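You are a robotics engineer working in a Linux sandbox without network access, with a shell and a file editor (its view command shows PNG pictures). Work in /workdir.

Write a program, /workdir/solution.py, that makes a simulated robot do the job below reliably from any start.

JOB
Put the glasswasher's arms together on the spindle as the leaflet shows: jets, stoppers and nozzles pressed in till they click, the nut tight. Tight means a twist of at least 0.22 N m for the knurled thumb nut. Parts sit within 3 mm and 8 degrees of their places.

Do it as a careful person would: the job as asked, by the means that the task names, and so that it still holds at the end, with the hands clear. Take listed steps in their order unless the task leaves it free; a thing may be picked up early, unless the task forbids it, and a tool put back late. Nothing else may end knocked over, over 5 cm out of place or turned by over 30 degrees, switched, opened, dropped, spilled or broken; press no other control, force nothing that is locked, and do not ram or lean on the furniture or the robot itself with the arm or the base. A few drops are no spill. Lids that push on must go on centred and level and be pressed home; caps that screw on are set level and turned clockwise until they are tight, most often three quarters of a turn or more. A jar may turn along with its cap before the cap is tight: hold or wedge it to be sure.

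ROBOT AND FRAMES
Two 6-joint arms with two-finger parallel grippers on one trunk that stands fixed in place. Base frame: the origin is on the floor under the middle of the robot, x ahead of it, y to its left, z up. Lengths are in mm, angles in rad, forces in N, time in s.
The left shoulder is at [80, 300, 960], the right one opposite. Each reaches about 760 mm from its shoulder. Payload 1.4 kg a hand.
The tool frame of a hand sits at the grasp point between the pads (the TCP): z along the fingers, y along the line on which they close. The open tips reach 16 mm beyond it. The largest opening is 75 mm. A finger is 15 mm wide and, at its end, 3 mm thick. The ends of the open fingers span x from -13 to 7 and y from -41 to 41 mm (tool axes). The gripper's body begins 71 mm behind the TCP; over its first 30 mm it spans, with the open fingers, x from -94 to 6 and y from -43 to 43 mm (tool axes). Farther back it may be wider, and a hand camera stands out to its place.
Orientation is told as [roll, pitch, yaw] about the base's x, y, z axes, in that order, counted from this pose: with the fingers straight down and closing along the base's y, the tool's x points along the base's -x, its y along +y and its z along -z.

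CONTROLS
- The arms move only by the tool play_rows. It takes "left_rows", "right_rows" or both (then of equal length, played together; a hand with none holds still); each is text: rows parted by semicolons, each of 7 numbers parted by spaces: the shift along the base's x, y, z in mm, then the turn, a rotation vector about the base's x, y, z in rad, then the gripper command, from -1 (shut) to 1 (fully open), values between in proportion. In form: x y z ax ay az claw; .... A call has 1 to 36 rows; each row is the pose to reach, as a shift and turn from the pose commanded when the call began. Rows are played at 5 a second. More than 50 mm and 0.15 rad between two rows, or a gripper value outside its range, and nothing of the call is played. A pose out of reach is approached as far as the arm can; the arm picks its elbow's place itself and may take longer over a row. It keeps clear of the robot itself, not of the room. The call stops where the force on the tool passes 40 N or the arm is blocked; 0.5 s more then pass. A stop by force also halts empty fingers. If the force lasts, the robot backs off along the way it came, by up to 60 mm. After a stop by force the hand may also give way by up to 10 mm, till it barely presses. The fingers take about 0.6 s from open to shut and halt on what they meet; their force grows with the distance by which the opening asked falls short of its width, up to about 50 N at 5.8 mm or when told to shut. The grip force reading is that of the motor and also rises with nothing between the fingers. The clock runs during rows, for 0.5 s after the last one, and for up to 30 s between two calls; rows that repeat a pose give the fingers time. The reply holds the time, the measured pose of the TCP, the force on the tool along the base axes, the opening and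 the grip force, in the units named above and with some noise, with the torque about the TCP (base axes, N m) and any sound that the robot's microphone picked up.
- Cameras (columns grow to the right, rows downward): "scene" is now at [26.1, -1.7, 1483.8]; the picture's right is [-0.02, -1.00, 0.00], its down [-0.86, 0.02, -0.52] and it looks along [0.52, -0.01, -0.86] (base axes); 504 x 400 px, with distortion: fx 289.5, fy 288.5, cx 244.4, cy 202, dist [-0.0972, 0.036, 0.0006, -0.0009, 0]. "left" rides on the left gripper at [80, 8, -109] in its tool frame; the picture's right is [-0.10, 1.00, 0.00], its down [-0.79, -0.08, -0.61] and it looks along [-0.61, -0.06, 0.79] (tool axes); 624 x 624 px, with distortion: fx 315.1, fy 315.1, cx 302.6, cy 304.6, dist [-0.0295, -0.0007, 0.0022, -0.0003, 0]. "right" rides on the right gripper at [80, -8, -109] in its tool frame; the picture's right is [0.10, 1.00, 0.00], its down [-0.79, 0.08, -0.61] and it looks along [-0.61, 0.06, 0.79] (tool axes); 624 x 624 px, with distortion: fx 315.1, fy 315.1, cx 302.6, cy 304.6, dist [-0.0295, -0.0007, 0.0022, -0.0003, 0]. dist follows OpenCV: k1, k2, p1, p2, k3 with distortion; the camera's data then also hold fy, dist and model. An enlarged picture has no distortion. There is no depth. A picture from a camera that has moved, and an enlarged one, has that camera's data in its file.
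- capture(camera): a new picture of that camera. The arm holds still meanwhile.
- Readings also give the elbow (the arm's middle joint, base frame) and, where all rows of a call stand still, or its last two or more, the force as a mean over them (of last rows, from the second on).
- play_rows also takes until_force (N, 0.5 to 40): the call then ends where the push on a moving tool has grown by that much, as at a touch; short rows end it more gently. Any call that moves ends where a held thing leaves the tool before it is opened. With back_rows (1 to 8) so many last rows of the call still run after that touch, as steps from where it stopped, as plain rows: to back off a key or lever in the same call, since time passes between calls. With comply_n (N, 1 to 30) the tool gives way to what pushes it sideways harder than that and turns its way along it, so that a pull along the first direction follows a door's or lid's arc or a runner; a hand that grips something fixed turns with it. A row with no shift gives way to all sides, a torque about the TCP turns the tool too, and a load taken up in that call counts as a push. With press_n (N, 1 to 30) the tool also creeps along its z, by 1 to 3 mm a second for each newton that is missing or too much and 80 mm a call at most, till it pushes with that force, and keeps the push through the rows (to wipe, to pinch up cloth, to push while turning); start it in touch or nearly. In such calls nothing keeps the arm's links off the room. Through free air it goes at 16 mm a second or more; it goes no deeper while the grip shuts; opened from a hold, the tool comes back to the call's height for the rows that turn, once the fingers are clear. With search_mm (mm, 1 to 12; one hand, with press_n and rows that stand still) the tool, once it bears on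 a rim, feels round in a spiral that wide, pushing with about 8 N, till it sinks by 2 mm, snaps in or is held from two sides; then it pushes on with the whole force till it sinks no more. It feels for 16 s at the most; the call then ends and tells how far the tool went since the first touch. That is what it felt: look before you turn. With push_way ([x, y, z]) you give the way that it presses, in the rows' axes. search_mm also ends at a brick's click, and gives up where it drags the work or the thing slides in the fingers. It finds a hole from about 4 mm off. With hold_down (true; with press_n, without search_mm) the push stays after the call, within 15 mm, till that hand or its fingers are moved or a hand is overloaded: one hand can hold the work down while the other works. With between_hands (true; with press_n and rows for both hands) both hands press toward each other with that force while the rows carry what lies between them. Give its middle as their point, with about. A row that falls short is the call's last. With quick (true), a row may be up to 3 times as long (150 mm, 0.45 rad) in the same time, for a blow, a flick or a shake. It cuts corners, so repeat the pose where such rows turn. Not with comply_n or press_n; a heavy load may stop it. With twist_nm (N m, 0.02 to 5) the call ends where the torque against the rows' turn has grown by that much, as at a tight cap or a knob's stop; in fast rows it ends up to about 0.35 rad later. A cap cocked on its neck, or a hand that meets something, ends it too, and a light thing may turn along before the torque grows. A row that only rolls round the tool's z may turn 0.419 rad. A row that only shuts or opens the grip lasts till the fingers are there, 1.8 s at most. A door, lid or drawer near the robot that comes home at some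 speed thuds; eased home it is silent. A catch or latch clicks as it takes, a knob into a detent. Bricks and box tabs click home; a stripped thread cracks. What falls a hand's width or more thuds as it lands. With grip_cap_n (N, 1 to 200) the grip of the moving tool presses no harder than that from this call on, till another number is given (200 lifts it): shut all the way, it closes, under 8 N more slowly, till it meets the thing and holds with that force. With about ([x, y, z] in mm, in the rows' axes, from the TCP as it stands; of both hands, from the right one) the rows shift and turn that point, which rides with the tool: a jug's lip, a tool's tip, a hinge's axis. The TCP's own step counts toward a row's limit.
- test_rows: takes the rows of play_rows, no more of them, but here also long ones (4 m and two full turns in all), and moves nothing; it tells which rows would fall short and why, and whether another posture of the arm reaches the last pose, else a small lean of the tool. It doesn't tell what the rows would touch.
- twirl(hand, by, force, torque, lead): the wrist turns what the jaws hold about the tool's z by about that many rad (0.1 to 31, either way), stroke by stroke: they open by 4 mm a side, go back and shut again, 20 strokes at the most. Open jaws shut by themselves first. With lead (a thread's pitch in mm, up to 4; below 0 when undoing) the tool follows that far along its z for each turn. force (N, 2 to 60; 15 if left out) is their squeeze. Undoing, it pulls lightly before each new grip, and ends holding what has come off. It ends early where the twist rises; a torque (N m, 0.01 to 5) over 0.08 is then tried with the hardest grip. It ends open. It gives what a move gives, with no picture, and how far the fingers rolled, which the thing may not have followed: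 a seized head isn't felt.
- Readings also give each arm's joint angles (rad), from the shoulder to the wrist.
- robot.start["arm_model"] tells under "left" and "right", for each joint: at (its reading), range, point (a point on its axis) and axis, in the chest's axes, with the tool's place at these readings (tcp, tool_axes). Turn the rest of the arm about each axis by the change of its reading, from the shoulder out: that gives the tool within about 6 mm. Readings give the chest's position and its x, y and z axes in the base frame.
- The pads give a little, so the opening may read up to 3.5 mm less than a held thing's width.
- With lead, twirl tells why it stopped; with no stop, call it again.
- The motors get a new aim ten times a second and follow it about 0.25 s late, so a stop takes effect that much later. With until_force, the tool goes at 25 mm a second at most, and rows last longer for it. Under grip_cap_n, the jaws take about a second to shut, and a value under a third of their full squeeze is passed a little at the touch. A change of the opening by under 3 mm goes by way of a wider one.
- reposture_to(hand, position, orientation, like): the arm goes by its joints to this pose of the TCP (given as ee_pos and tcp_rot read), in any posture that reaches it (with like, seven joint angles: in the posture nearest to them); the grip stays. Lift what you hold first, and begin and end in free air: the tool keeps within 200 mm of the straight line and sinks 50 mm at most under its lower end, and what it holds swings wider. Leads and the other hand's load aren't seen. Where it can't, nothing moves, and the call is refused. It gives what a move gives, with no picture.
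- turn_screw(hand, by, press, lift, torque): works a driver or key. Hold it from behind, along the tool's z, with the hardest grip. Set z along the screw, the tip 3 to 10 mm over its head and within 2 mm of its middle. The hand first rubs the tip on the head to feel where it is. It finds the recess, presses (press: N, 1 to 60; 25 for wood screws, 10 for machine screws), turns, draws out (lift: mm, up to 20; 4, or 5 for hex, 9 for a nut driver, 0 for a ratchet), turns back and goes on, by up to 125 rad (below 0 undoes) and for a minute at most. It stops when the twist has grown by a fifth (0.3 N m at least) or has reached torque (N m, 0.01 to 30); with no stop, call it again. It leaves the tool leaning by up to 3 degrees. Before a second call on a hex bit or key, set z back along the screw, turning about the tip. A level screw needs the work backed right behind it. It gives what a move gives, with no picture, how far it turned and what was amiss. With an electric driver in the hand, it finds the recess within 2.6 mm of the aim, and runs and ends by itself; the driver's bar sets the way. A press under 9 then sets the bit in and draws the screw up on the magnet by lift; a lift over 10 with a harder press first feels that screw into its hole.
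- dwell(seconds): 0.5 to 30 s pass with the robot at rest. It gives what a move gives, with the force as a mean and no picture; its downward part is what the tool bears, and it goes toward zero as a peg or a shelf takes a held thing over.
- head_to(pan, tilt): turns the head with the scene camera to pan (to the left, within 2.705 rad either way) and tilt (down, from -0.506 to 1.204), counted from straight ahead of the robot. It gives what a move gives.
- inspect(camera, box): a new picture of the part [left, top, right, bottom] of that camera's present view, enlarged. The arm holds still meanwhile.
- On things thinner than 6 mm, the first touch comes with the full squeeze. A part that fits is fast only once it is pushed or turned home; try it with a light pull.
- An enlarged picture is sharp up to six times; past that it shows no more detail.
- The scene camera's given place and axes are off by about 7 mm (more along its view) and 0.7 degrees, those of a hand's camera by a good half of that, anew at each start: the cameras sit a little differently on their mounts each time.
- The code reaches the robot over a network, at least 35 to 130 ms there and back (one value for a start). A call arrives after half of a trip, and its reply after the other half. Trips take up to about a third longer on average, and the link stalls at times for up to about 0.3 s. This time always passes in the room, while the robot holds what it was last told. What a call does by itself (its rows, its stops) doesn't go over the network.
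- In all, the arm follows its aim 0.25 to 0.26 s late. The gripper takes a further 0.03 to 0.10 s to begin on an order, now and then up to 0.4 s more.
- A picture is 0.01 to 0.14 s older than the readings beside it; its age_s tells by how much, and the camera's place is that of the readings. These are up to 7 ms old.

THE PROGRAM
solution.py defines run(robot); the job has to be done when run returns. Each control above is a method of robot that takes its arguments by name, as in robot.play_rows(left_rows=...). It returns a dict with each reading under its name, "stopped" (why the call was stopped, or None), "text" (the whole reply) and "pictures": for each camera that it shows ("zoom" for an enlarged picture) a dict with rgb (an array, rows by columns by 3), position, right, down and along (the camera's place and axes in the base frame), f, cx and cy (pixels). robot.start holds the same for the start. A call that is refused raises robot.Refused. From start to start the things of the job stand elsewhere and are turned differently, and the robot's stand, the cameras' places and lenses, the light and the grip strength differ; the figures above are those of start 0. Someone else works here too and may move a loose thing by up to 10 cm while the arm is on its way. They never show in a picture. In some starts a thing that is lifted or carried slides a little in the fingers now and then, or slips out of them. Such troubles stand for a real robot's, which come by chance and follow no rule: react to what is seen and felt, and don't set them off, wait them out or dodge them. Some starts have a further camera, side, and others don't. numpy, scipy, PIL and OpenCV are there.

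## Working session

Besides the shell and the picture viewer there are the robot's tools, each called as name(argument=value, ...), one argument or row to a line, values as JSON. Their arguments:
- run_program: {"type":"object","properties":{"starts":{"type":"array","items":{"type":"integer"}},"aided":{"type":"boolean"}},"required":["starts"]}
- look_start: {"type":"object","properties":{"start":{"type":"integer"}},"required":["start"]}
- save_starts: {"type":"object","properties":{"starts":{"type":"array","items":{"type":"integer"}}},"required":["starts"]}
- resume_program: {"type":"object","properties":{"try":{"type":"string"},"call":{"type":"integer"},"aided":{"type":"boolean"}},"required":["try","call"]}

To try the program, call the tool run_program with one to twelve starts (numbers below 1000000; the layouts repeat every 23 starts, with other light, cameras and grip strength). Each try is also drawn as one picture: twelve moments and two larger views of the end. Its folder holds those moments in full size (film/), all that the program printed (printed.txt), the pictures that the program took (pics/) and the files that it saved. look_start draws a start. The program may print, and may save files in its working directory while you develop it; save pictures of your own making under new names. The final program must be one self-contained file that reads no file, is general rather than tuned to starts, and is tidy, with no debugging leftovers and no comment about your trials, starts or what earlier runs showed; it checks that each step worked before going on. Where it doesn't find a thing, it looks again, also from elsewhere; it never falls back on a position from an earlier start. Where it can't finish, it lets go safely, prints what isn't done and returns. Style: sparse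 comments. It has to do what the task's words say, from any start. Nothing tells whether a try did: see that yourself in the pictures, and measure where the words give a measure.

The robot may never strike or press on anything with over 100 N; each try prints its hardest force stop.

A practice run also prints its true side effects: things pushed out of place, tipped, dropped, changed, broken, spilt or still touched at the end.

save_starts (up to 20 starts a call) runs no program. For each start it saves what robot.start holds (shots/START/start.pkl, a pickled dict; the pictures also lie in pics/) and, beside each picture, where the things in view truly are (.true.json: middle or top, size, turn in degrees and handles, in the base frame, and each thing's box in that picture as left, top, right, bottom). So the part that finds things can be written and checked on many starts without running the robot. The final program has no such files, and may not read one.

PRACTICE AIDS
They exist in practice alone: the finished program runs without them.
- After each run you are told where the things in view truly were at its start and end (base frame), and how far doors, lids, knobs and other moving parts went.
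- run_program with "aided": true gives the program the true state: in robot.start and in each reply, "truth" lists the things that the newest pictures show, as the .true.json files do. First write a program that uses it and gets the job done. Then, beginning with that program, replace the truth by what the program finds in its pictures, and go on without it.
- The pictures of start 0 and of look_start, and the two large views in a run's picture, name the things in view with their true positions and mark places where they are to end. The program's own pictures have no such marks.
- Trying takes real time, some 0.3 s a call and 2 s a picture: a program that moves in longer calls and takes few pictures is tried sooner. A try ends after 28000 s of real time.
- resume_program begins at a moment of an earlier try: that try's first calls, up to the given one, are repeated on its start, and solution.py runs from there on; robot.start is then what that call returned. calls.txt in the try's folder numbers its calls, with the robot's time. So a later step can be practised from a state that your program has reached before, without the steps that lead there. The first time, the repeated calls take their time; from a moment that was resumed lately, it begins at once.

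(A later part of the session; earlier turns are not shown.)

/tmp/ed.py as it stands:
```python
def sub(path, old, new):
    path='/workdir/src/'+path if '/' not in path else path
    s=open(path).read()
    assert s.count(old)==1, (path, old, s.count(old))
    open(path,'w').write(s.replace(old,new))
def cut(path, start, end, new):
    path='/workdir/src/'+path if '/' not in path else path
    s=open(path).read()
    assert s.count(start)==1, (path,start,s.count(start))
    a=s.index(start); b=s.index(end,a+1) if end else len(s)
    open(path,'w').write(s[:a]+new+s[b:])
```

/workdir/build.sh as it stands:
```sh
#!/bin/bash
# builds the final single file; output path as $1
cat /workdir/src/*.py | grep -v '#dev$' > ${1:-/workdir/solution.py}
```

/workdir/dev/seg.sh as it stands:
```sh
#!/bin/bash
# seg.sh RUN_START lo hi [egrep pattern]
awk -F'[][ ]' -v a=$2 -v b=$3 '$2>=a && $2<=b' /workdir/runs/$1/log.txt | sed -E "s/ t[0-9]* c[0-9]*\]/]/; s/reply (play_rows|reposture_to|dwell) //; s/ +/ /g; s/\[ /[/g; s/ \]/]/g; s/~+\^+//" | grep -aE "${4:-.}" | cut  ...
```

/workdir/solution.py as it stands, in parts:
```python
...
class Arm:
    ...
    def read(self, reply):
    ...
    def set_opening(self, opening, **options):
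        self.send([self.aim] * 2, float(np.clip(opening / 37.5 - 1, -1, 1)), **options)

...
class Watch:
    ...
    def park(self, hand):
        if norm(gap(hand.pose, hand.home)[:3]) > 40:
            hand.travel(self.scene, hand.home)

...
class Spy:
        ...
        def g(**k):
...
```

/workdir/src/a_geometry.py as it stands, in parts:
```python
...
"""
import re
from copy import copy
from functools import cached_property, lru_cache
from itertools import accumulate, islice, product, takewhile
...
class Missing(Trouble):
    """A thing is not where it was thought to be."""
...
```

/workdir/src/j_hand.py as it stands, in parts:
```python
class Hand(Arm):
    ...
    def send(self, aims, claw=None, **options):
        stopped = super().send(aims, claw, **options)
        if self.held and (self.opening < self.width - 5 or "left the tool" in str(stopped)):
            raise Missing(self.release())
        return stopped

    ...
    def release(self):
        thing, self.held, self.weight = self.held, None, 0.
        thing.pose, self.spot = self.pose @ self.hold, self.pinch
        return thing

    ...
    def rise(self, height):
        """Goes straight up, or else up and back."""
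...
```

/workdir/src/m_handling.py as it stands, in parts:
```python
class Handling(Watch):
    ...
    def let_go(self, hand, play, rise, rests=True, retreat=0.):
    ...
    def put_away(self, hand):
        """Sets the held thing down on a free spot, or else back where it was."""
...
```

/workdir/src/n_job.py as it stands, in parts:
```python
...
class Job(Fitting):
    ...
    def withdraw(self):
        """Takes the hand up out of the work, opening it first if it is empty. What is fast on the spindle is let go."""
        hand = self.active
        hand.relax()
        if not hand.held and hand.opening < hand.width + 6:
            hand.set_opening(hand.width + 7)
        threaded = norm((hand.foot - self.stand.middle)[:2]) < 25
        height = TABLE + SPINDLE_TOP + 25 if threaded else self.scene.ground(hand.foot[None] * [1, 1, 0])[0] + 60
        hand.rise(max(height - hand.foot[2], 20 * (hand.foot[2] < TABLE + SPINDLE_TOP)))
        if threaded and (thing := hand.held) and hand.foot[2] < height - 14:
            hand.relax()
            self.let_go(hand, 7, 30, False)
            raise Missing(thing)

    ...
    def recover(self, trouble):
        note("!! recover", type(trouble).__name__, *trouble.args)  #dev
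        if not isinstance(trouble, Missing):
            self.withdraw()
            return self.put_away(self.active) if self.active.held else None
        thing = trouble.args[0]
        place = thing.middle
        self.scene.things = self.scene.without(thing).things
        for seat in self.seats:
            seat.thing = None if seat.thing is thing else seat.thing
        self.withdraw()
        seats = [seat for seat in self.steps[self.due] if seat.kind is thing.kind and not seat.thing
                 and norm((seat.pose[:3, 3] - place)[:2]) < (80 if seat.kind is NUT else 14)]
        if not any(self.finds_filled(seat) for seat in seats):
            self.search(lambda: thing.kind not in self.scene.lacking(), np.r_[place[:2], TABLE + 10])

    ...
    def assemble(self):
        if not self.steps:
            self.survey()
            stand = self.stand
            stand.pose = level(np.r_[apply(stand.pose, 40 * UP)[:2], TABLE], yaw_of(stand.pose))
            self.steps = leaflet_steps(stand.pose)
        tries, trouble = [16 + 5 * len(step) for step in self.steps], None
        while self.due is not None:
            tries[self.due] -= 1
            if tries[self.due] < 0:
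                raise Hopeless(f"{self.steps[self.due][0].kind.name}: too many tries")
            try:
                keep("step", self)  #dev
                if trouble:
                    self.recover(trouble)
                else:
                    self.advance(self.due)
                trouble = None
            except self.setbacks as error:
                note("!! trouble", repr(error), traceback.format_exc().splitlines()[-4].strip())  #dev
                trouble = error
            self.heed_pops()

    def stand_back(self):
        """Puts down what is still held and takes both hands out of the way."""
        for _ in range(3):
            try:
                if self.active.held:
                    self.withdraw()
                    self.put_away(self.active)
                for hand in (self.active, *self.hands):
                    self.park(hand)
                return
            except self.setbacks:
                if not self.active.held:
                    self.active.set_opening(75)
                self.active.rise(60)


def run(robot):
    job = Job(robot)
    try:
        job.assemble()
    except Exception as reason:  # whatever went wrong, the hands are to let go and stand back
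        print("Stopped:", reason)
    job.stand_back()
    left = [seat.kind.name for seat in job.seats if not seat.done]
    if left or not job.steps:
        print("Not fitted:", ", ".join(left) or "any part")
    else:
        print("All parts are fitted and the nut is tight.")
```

View /workdir/runs/049_start1032/film.png

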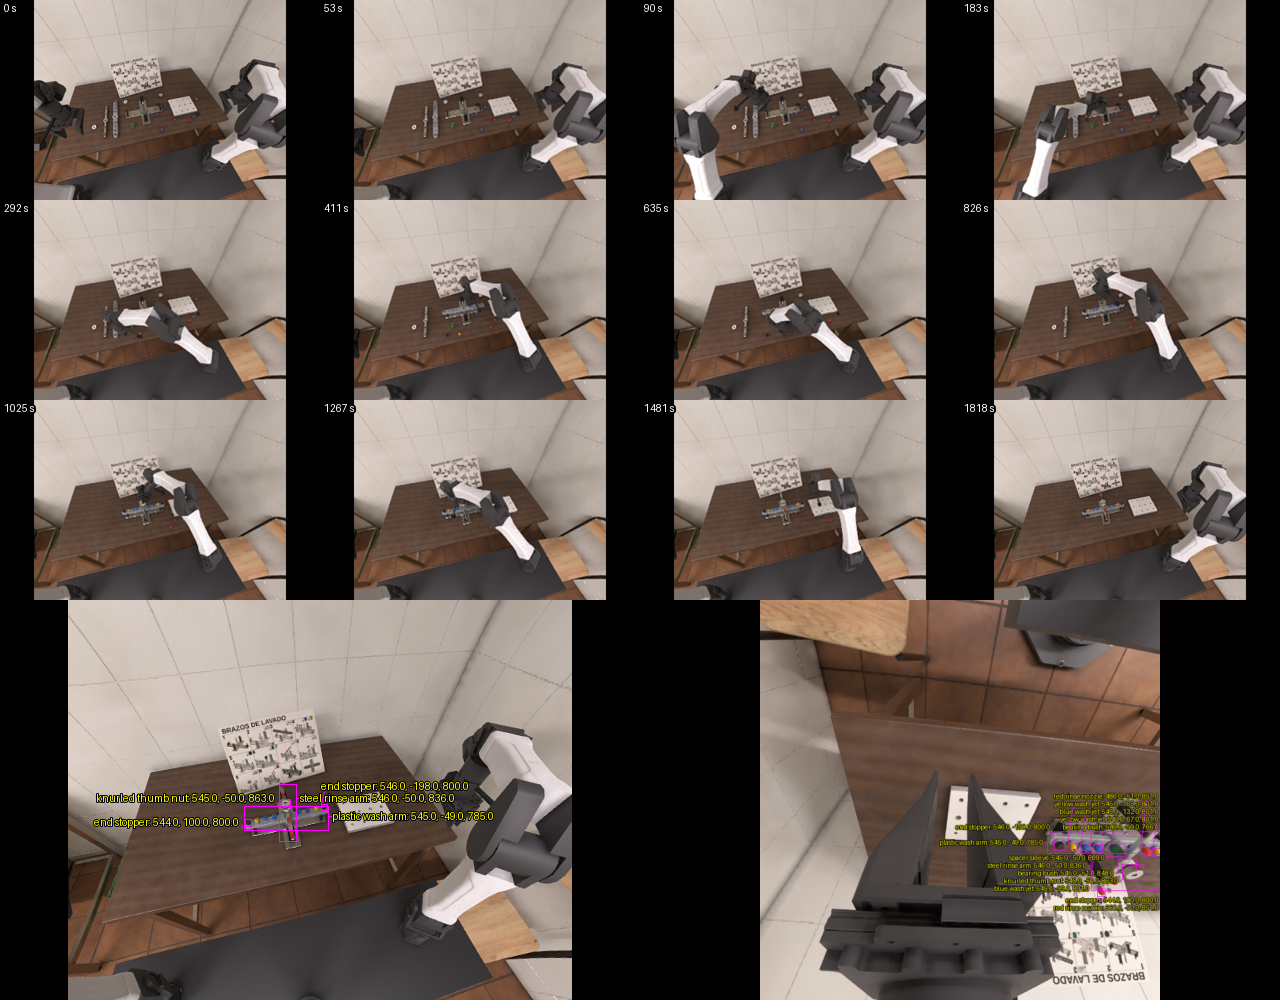

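```bash
cd /workdir; P='== fit|relay|grip|hold|carry|!!|closed|review|heard|measure|rest|other'; W=150 dev/seg.sh 049_start1028 104 200 "$P" | head -50; echo; W=150 dev/seg.sh 049_start1014 86 106 "$P"; W=150 dev/seg.sh 049_start1014 324 345 "$P"
```

```text
[106] measure blue jet@[360. -45. 740.] yaw0.0 tilt0.0 0.98 [-0.3 -1.61 -0.05] [-0.08 0.04 0.] True 136
[106] relay nozzle@[585.2 -89.2 745.] yaw-0.0 tilt0.1 None None
[106] relay nozzle@[585.2 -89.2 745.] yaw-0.0 tilt0.1 T[450. -240. 740.] h-0 l-180 3.08
[106] grip right nozzle@[585.2 -89.2 745.] yaw-0.0 tilt0.1 T[582.5 -93. 768.4] h-45 l-0 open 20.00 lift [0. 0. 40.] False
[109] measure nozzle@[585.2 -89.2 745.] yaw-0.0 tilt0.1 0.94 [-0.76 1.14 -0.22] [0.05 -0.02 0.] True 111
[114] measure nozzle@[584.5 -88. 744.8] yaw0.0 tilt0.1 0.83 [1.21 -0.4 0.46] [0.03 0.06 -0.] True 141
[115] closed 14.80 53.30 width 14.00
[117] hold nozzle 0.87 [0.1 0.33 0.32] [-16.45 15.59 -0.56]
[117] !! trouble Trouble('no way to put it down') 
[117] !! recover Trouble no way to put it down
[119] carry T[582.7 -92.1 766.7] h-45 l-1 drop 0.00
[121] hold nozzle 0.90 [0.16 0.35 -0.32] [0.37 0.84 0.32]
[126] measure nozzle@[585.7 -88.4 745.3] yaw-0.0 tilt0.1 0.88 [1.72 -0.8 0.86] [0.01 0.04 -0.] True 109
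[126] relay nozzle@[587.4 -89.2 746.1] yaw-0.0 tilt0.1 None None
[126] relay nozzle@[587.4 -89.2 746.1] yaw-0.0 tilt0.1 T[450. -240. 740.] h-0 l-180 2.84
[126] grip right nozzle@[587.4 -89.2 746.1] yaw-0.0 tilt0.1 T[583.3 -86.2 770.3] h45 l12 open 28.00 lift [0. 0. 40.] True
[129] measure nozzle@[587.4 -89.2 746.1] yaw-0.0 tilt0.1 0.86 [-0.08 0.51 -0.11] [0.05 -0.02 -0.] True 117
[137] measure nozzle@[587.3 -88.7 746.] yaw-0.0 tilt0.1 0.84 [-0.95 -0.1 -0.74] [0. 0. 0.] True 144
[138] closed 14.80 53.30 width 14.00
[140] hold nozzle 0.85 [0.63 -1.81 -4.48] [-5.46 -6.1 0.15]
[140] !! trouble Trouble('no way to put it down') 
[140] !! recover Trouble no way to put it down
[145] !! trouble Missing(<<run_path>.Thing object at 0x7f287170ee10>) 
[145] !! recover Missing nozzle@[360.2 117.4 742.9] yaw20.7 tilt31.6
[165] review nozzle@[355.7 120.7 746.6] yaw-25.4 tilt90.4 0.54 lacking []
[165] == fit wash arm [545. -98.6 771.5] 2.76
[165] grip right wash arm@[539. 79.3 740.3] yaw18.8 tilt0.0 T[470.5 56.1 760.7] h19 l30 open 48.00 lift [0. 0. 40.] False
[171] measure wash arm@[539. 79.3 740.3] yaw18.8 tilt0.0 0.70 [0.55 -2.98 -0.28] [-0.02 0.03 -0.36] True 912
[174] measure wash arm@[539.5 76.4 740.] yaw18.4 tilt0.1 0.71 [-0.79 1.97 0.3] [0.01 -0.05 0.27] True 899
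[180] measure wash arm@[538.7 78.3 740.3] yaw18.7 tilt0.0 0.62 [-0.29 0.42 0.25] [-0. 0. -0.] True 995
[181] closed 33.20 53.40 width 34.00
[183] hold wash arm 0.67 [-0.11 0.06 0.19] [-0.23 -0.05 0.03]
[183] carry T[544.9 -169.7 791.9] h90 l30 drop 0.00
[185] hold wash arm 0.67 [-0.75 -0.37 -0.28] [0.05 -0.02 -0.01]
[188] hold wash arm 0.74 [-0.3 -0.16 0.18] [-0.02 -0.17 -0.03]
[195] measure wash arm@[545. -98.6 771.5] yaw89.8 tilt0.0 0.56 [0.65 0.25 0.16] [-0.03 -0.01 0.07] True 631
[195] == fit blue jet [544.82 -148.6 790.9] 0.12
[195] grip right blue jet@[359.7 -46.6 740.] yaw-0.0 tilt0.1 T[357. -49.3 765.8] h45 l12 open 30.00 lift [0. 0. 40.] False
[198] measure blue jet@[359.7 -46.6 740.] yaw-0.0 tilt0.1 0.98 [0.15 -0.53 0.2] [-0.06 -0.04 0.] True 127

[86] measure blue jet@[476.4 -49.5 745.] yaw0.0 tilt0.0 hidden
[94] measure blue jet@[476.4 -49.5 745.] yaw0.0 tilt0.0 0.79 [-0.43 0.05 -0.18] [-0.08 0. -0.] True 43
[95] closed 16.80 50.20 width 16.00
[97] hold blue jet 0.68 [-0.23 -0.62 -0.93] [0.08 -0.13 0.05]
[97] carry T[348.8 147.8 765.9] h-30 l-13 drop 0.00
[99] hold blue jet 0.76 [-0.07 -0.08 -0.01] [11.25 -13.77 0.38]
[99] !! trouble Trouble('no way to put it down') 
[99] !! recover Trouble no way to put it down
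[101] carry T[337.6 159.9 759.5] h-58 l50 drop 0.00
[103] hold blue jet 0.78 [-0.19 -0.05 0.22] [0.15 0.14 0.03]
[324] relay blue jet@[349.2 144.5 746.2] yaw-32.9 tilt90.3 None None
[324] relay blue jet@[349.2 144.5 746.2] yaw-32.9 tilt90.3 T[345. 210. 740.] h-0 l-180 11.50
[324] grip left blue jet@[349.2 144.5 746.2] yaw-32.9 tilt90.3 T[333.2 158.1 754.7] h-59 l52 open 22.00 lift [0. 0. 40.] False
[327] measure blue jet@[349.2 144.5 746.2] yaw-32.9 tilt90.3 0.89 [-0.87 -0.46 -0.05] [1.19 1.33 -3.44] True 139
[332] measure blue jet@[348.3 144. 746.1] yaw134.8 tilt88.5 0.80 [-0.6 -0.25 0.1] [-0.42 -0.29 2.1] True 139
[333] closed 17.00 50.80 width 16.00
[335] hold blue jet 0.58 [0.22 0.07 1.22] [0.36 0.18 0.04]
[335] carry T[348.2 203.9 761.] h-60 l-34 drop 0.00
[337] hold blue jet 0.72 [-0.87 0.74 1.6] [9.96 -16.38 -1.23]
[337] !! trouble Trouble('no way to put it down') 
[337] !! recover Trouble no way to put it down
[339] carry T[334.9 158. 754.8] h-60 l53 drop 10.00
[341] hold blue jet 0.68 [0.14 -0.01 0.62] [0.6 0.38 0.16]
```

```bash
cd /workdir; P='== fit|relay|grip|hold|carry|!!|closed|review|heard|measure|rest|other'; W=150 dev/seg.sh 049_start1020 715 850 "$P" | head -70
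```

```text
[715] hold nozzle 0.90 [0.25 0.22 1.64] [0.18 -2.56 -0.07]
[715] carry T[426.4 40.6 865.1] h45 l20 drop 0.00
[717] hold nozzle 0.78 [-0.39 0.41 0.29] [0.45 -0.08 -0.2]
[720] hold nozzle 0.84 [0.19 0.08 -0.13] [-0.91 0.7 0.05]
[729] {'heard': 'snap'}
[733] relay nozzle@[541.8 -135.7 740.2] yaw0.0 tilt0.0 T[360. -135. 740.] h-0 l-180 5.12
[733] grip right nozzle@[541.8 -135.7 740.2] yaw0.0 tilt0.0 T[542.1 -137.2 766.] h-75 l-22 open 28.00 lift [7.27 -27.14 26.5] False
[736] measure nozzle@[541.8 -135.7 740.2] yaw0.0 tilt0.0 1.00 [3.72 -0.45 0.02] [0.03 -0. 0.] True 105
[739] measure nozzle@[545.5 -136.2 740.2] yaw-0.0 tilt0.0 1.00 [1.26 -0.81 -0.11] [0.01 -0.02 -0.] True 103
[739] !! trouble Trouble('it lies otherwise') tool = grasp.updated(5)
[739] !! recover Trouble it lies otherwise
[741] relay nozzle@[546.8 -137. 740.1] yaw-0.0 tilt0.1 T[360. -75. 740.] h-0 l-180 6.83
[741] grip right nozzle@[546.8 -137. 740.1] yaw-0.0 tilt0.1 T[546.4 -138.4 765.9] h-105 l-22 open 28.00 lift [-3.49 -13.03 37.38] True
[744] measure nozzle@[546.8 -137. 740.1] yaw-0.0 tilt0.1 0.82 [-3.3 0.1 -0.01] [-0.02 -0.03 -0.] True 96
[746] measure nozzle@[543.5 -136.9 740.1] yaw-0.0 tilt0.1 0.79 [0.18 0.27 0.02] [0. 0.02 0.] True 98
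[756] measure nozzle@[543.6 -136.6 740.1] yaw0.0 tilt0.1 0.77 [-0.37 0.06 -0.17] [-0. -0.01 0.] True 79
[757] closed 12.10 59.70 width 14.00
[759] hold nozzle 0.79 [-0.87 -0.17 -0.53] [0.55 0.36 0.05]
[759] carry T[361.6 -74.2 766.9] h-0 l-22 drop 0.00
[761] hold nozzle 0.66 [-2.94 0.31 -0.81] [-7.8 4.65 0.]
[761] !! trouble Trouble('no way to put it down') 
[761] !! recover Trouble no way to put it down
[763] carry T[541.7 -139.8 768.4] h-90 l-17 drop 0.00
[765] hold nozzle 0.81 [0.31 -2.64 -4.71] [-13.59 -10.15 1.64]
[765] carry T[544.8 -141.3 773.3] h-90 l-30 drop 0.00
[767] hold nozzle 0.64 [-0.04 -0.02 -0.46] [-1.22 0.15 0.03]
[774] measure nozzle@[543.3 -136.6 740.] yaw0.0 tilt0.1 0.09 [-0.08 -0.64 0.01] [0.01 -0. 0.] False 80
[774] !! trouble Missing(<<run_path>.Thing object at 0x7fdec7bde7b0>) 
[774] !! recover Missing nozzle@[543.3 -136.6 740.] yaw0.0 tilt0.1
[795] review nozzle@[540.7 -136.7 747.7] yaw-130.6 tilt90.0 0.40 lacking []
[795] relay nozzle@[540.7 -136.7 747.7] yaw-130.6 tilt90.0 T[368. -81.7 747.] h140 l90 6.01
[795] grip right nozzle@[540.7 -136.7 747.7] yaw-130.6 tilt90.0 T[546.2 -147.9 758.5] h-64 l-0 open 28.00 lift [0. 0. 40.] False
[801] measure nozzle@[540.7 -136.7 747.7] yaw-130.6 tilt90.0 0.95 [6.01 1.47 0.03] [-0.08 0.04 -16.33] True 86
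[801] !! trouble Trouble('it lies otherwise') tool = grasp.updated(7)
[801] !! recover Trouble it lies otherwise
[803] relay nozzle@[546.7 -135.2 747.7] yaw-129.8 tilt89.9 T[360. -135. 740.] h-0 l-180 8.93
[803] grip right nozzle@[546.7 -135.2 747.7] yaw-129.8 tilt89.9 T[551.2 -160.8 758.1] h100 l45 open 28.00 lift [0. 0. 40.] False
[807] measure nozzle@[546.7 -135.2 747.7] yaw-129.8 tilt89.9 0.82 [-0.04 -1.11 -1.08] [-0.7 -0.26 -0.09] True 120
[812] measure nozzle@[546.6 -136.3 746.6] yaw-76.5 tilt89.2 0.68 [-2.04 -0.68 -0.42] [-0.4 -0.11 7.42] True 37
[813] closed 12.20 59.70 width 14.00
[815] hold nozzle 0.88 [-0.76 -0.36 0.12] [0.38 0.01 0.64]
[815] carry T[358.7 -126.7 766.2] h105 l-40 drop 0.00
[817] hold nozzle 0.71 [-0.39 -0.16 0.5] [-0.3 0.19 0.06]
[822] measure nozzle@[360. -135. 740.] yaw0.0 tilt0.0 0.97 [0.32 -0.66 -0.18] [-0.06 -0.05 0.] True 98
[822] == fit nozzle [659.18 39.05 840.5] 3.64
[822] grip left nozzle@[360.3 -135.7 739.8] yaw0.0 tilt0.1 T[356.4 -128.9 762.7] h-60 l52 open 28.00 lift [0. 0. 40.] False
[828] measure nozzle@[360.3 -135.7 739.8] yaw0.0 tilt0.1 0.92 [1.75 0.83 -0.37] [-0.06 0.02 -0.] True 156
[830] measure nozzle@[362.1 -134.8 739.5] yaw-0.0 tilt0.1 0.94 [-2.18 -1.3 -0.31] [0. -0. 0.] True 164
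[835] measure nozzle@[359.9 -136.1 739.2] yaw-0.0 tilt0.1 0.92 [0.21 -0.56 -0.16] [0.06 0.05 -0.] True 165
[836] closed 12.00 59.90 width 14.00
[838] hold nozzle 0.96 [0.13 0.08 0.27] [1.6 0.91 0.02]
[838] carry T[651.5 43.3 862.4] h-30 l54 drop 0.00
[840] hold nozzle 0.95 [0. 0.21 -1.48] [-0.08 -0.03 0.02]
[843] hold nozzle 0.92 [0.12 0.22 1.35] [-0.03 0.05 0.02]
```

```bash
cd /workdir; sed -n 22,42p src/a_geometry.py; ./build.sh /tmp/final.py; python3 dev/lint.py /tmp/final.py; wc /tmp/final.py; awk 'length>125' /tmp/final.py | wc -l; grep -n "#" /tmp/final.py | cut -c1-170; grep -n "open(\|print(\|note(\|show(\|keep(\|truth" /tmp/final.py
```

```text
TABLE = 740.  # the calibration shifts the frame until the table top lies here
SIDES = {"right": -1, "left": 1}
JOINTS = [0, 1, 3, 4, 5, 6]


class Trouble(Exception):
    """A step did not work out."""


class Missing(Trouble):
    """A thing is not where it was thought to be."""


class Hopeless(Exception):
    """The job cannot be finished."""


def vec(*values):
    return np.array(values, float)


undefined self top
long lines []
  2871  17994 145404 /tmp/final.py
0
22:TABLE = 740.  # the calibration shifts the frame until the table top lies here
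136:    blocked = None  # a mask of the pixels whose edges are to be ignored
193:    # Errors: a shift and turn before each joint, the camera's mount, sag, and each joint's play.
211:        self.grip = np.eye(4)  # the fingers' true frame within the flange's tool frame
435:        self.waist, self.stem, self.sockets = waist, stem, sockets  # waist: the heights fit to be gripped
497:RINGS = [BUSH, SLEEVE]  # the same either way up
579:            if number == 1 and picture.f > 600:  # the near side of a bore lies behind its lip
608:    sheen = int(.7 * picture.f / picture.local(points)[:, 2].mean() / step)  # a glossy thing pales toward its outline
894:    STIFFNESS = vec(80, 80, 80, 10, 10, 10)  # N m per rad
900:        self.ahead, self.behind = self.BAND.copy(), -self.BAND  # the lags, which are learnt on the way
903:        self.clicks = []  # 1 for each plug heard to snap in, -1 for each heard to pop out
904:        self.weight, self.spot = 0., np.zeros(3)  # what the tool carries, and where on it that and any push act
952:            rows = rows[:1] + list(takewhile(lambda row: norm(row[3:6]) < 3, rows[1:]))  # short of half a turn
1417:        self.held = self.hold = self.lens = None  # hold: the held thing's pose in the tool frame
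1648:    play = 3.5  # how far each finger opens to let go
1649:    retreat = 0.  # how far the fingers then draw back before they rise
1650:    spare = 0.  # how much reach the arm needs beyond it
1651:    graze = .8  # how much nearer to things a bold plan lets the fingers come
2016:# The left hand's viewpoints (x, y, z, heading and lean in degrees); the right hand's mirror them.
2029:        self.spots = None  # points of the table among the things
2043:        hand.lost |= hand is not self.active  # a stop of the other arm resets this one's command too
2145:        self.shunned = []  # poses of the tool at grasps that have come to nothing
2146:        self.alarms = []  # where a close-up has missed a part; if it is found there again, it is just hard to see
2147:        self.origin = None  # where the held thing was taken from
2193:        if thing.fitted and not kind.stem:  # the spindle and what is on it look much like the next part
2266:        if norm(gap(tool, grasp.tool)[:3]) > 1.5:  # the play of the joints may have misled the camera
2291:        del hand.clicks[heard:]  # a plug that is drawn out of a socket may pop
2440:    THREAD_START = 9.5  # how far over its seat the nut meets the thread
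2441:    LEAD = 1.2  # a held plug or nut lies that much farther from the camera than it looks
2442:    TRIALS = [(0, 0), (0, 0), (-1.2, 0), (1.2, 0), (-2.4, 0), (2.4, 0), (0, 1), (0, -1)]  # aims: forth and aside
2493:            target = point + shift + .4 * hand.inward(point)  # the wrist yields outward at a touch
2864:    except Exception as reason:  # whatever went wrong, the hands are to let go and stand back
2865:        print("Stopped:", reason)
2869:        print("Not fitted:", ", ".join(left) or "any part")
2871:        print("All parts are fitted and the nut is tight.")
```

```bash
cd /workdir; python3 - <<'E'
exec(open('/workdir/dev/ed.py').read())
sub('a_geometry.py','''    """A thing is not where it was thought to be."""
''','''    """A thing is not where it was thought to be."""

    def __init__(self, thing, how="has to be found again"):
        super().__init__(f"the {thing.kind.name} {how}")
        self.thing = thing
''')
sub('a_geometry.py','''import re
''','''import re
from contextlib import suppress
''')
sub('j_hand.py','''Missing(self.release())''','''Missing(self.release(), "has left the fingers")''')
sub('m_handling.py','''                self.let_go(hand, 7, 30, False)
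                raise Missing(thing)''','''                self.let_go(hand, 7, 30, False)
                raise Missing(thing, "was let go just over the table")''')
sub('n_job.py','''        thing = trouble.args[0]
        place = thing.middle
''','''        thing, place = trouble.thing, trouble.thing.middle
''')
sub('n_job.py','''type(trouble).__name__, *trouble.args)''','''type(trouble).__name__, getattr(trouble, "thing", trouble))''')
sub('n_job.py','''                trouble = error
''','''                print("Setback:", error)
                trouble = error
''')
cut('n_job.py','''        for _ in range(3):
            try:
                if self.active.held:''','''

def run(robot)''','''        for tried in range(4):
            with suppress(*self.setbacks):
                if tried and not self.active.held:
                    self.active.set_opening(75)
                if tried:
                    self.active.rise(60)
                if self.active.held:
                    self.withdraw()
                    self.put_away(self.active)
                for hand in (self.active, *self.hands):
                    self.park(hand)
                return
''')
E
grep -n "args\[" src/*.py; tail -36 src/n_job.py; timeout 200 python3 dev/mock.py 0.1 044_start84:2 2>&1 | tail -8; ./build.sh; python3 dev/lint.py solution.py; md5sum solution.py
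```

```text
                    self.advance(self.due)
                trouble = None
            except self.setbacks as error:
                note("!! trouble", repr(error), traceback.format_exc().splitlines()[-4].strip())  #dev
                print("Setback:", error)
                trouble = error
            self.heed_pops()

    def stand_back(self):
        """Puts down what is still held and takes both hands out of the way."""
        for tried in range(4):
            with suppress(*self.setbacks):
                if tried and not self.active.held:
                    self.active.set_opening(75)
                if tried:
                    self.active.rise(60)
                if self.active.held:
                    self.withdraw()
                    self.put_away(self.active)
                for hand in (self.active, *self.hands):
                    self.park(hand)
                return


def run(robot):
    job = Job(robot)
    try:
        job.assemble()
    except Exception as reason:  # whatever went wrong, the hands are to let go and stand back
        print("Stopped:", reason)
    job.stand_back()
    left = [seat.kind.name for seat in job.seats if not seat.done]
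    if left or not job.steps:
        print("Not fitted:", ", ".join(left) or "any part")
    else:
        print("All parts are fitted and the nut is tight.")
Setback: the blue jet has left the fingers
runs/044_start84/keep/0055_step.pkl 2 ok robot 1437s calls 599 cpu 88s left 0 snapped 12 turns 6.3
undefined self top
long lines []
a9750ead0d331e687472b05c1cb3f652  solution.py
```

```bash
cd /workdir; rm -rf old/src_050; cp -r src old/src_050; cp solution.py old/solution_050.py; cd /tmp && python3 -c "
import runpy; g=runpy.run_path('/workdir/solution.py'); print(g['run'])"
```

```text
<function run at 0x7f3cc87bc360>
```

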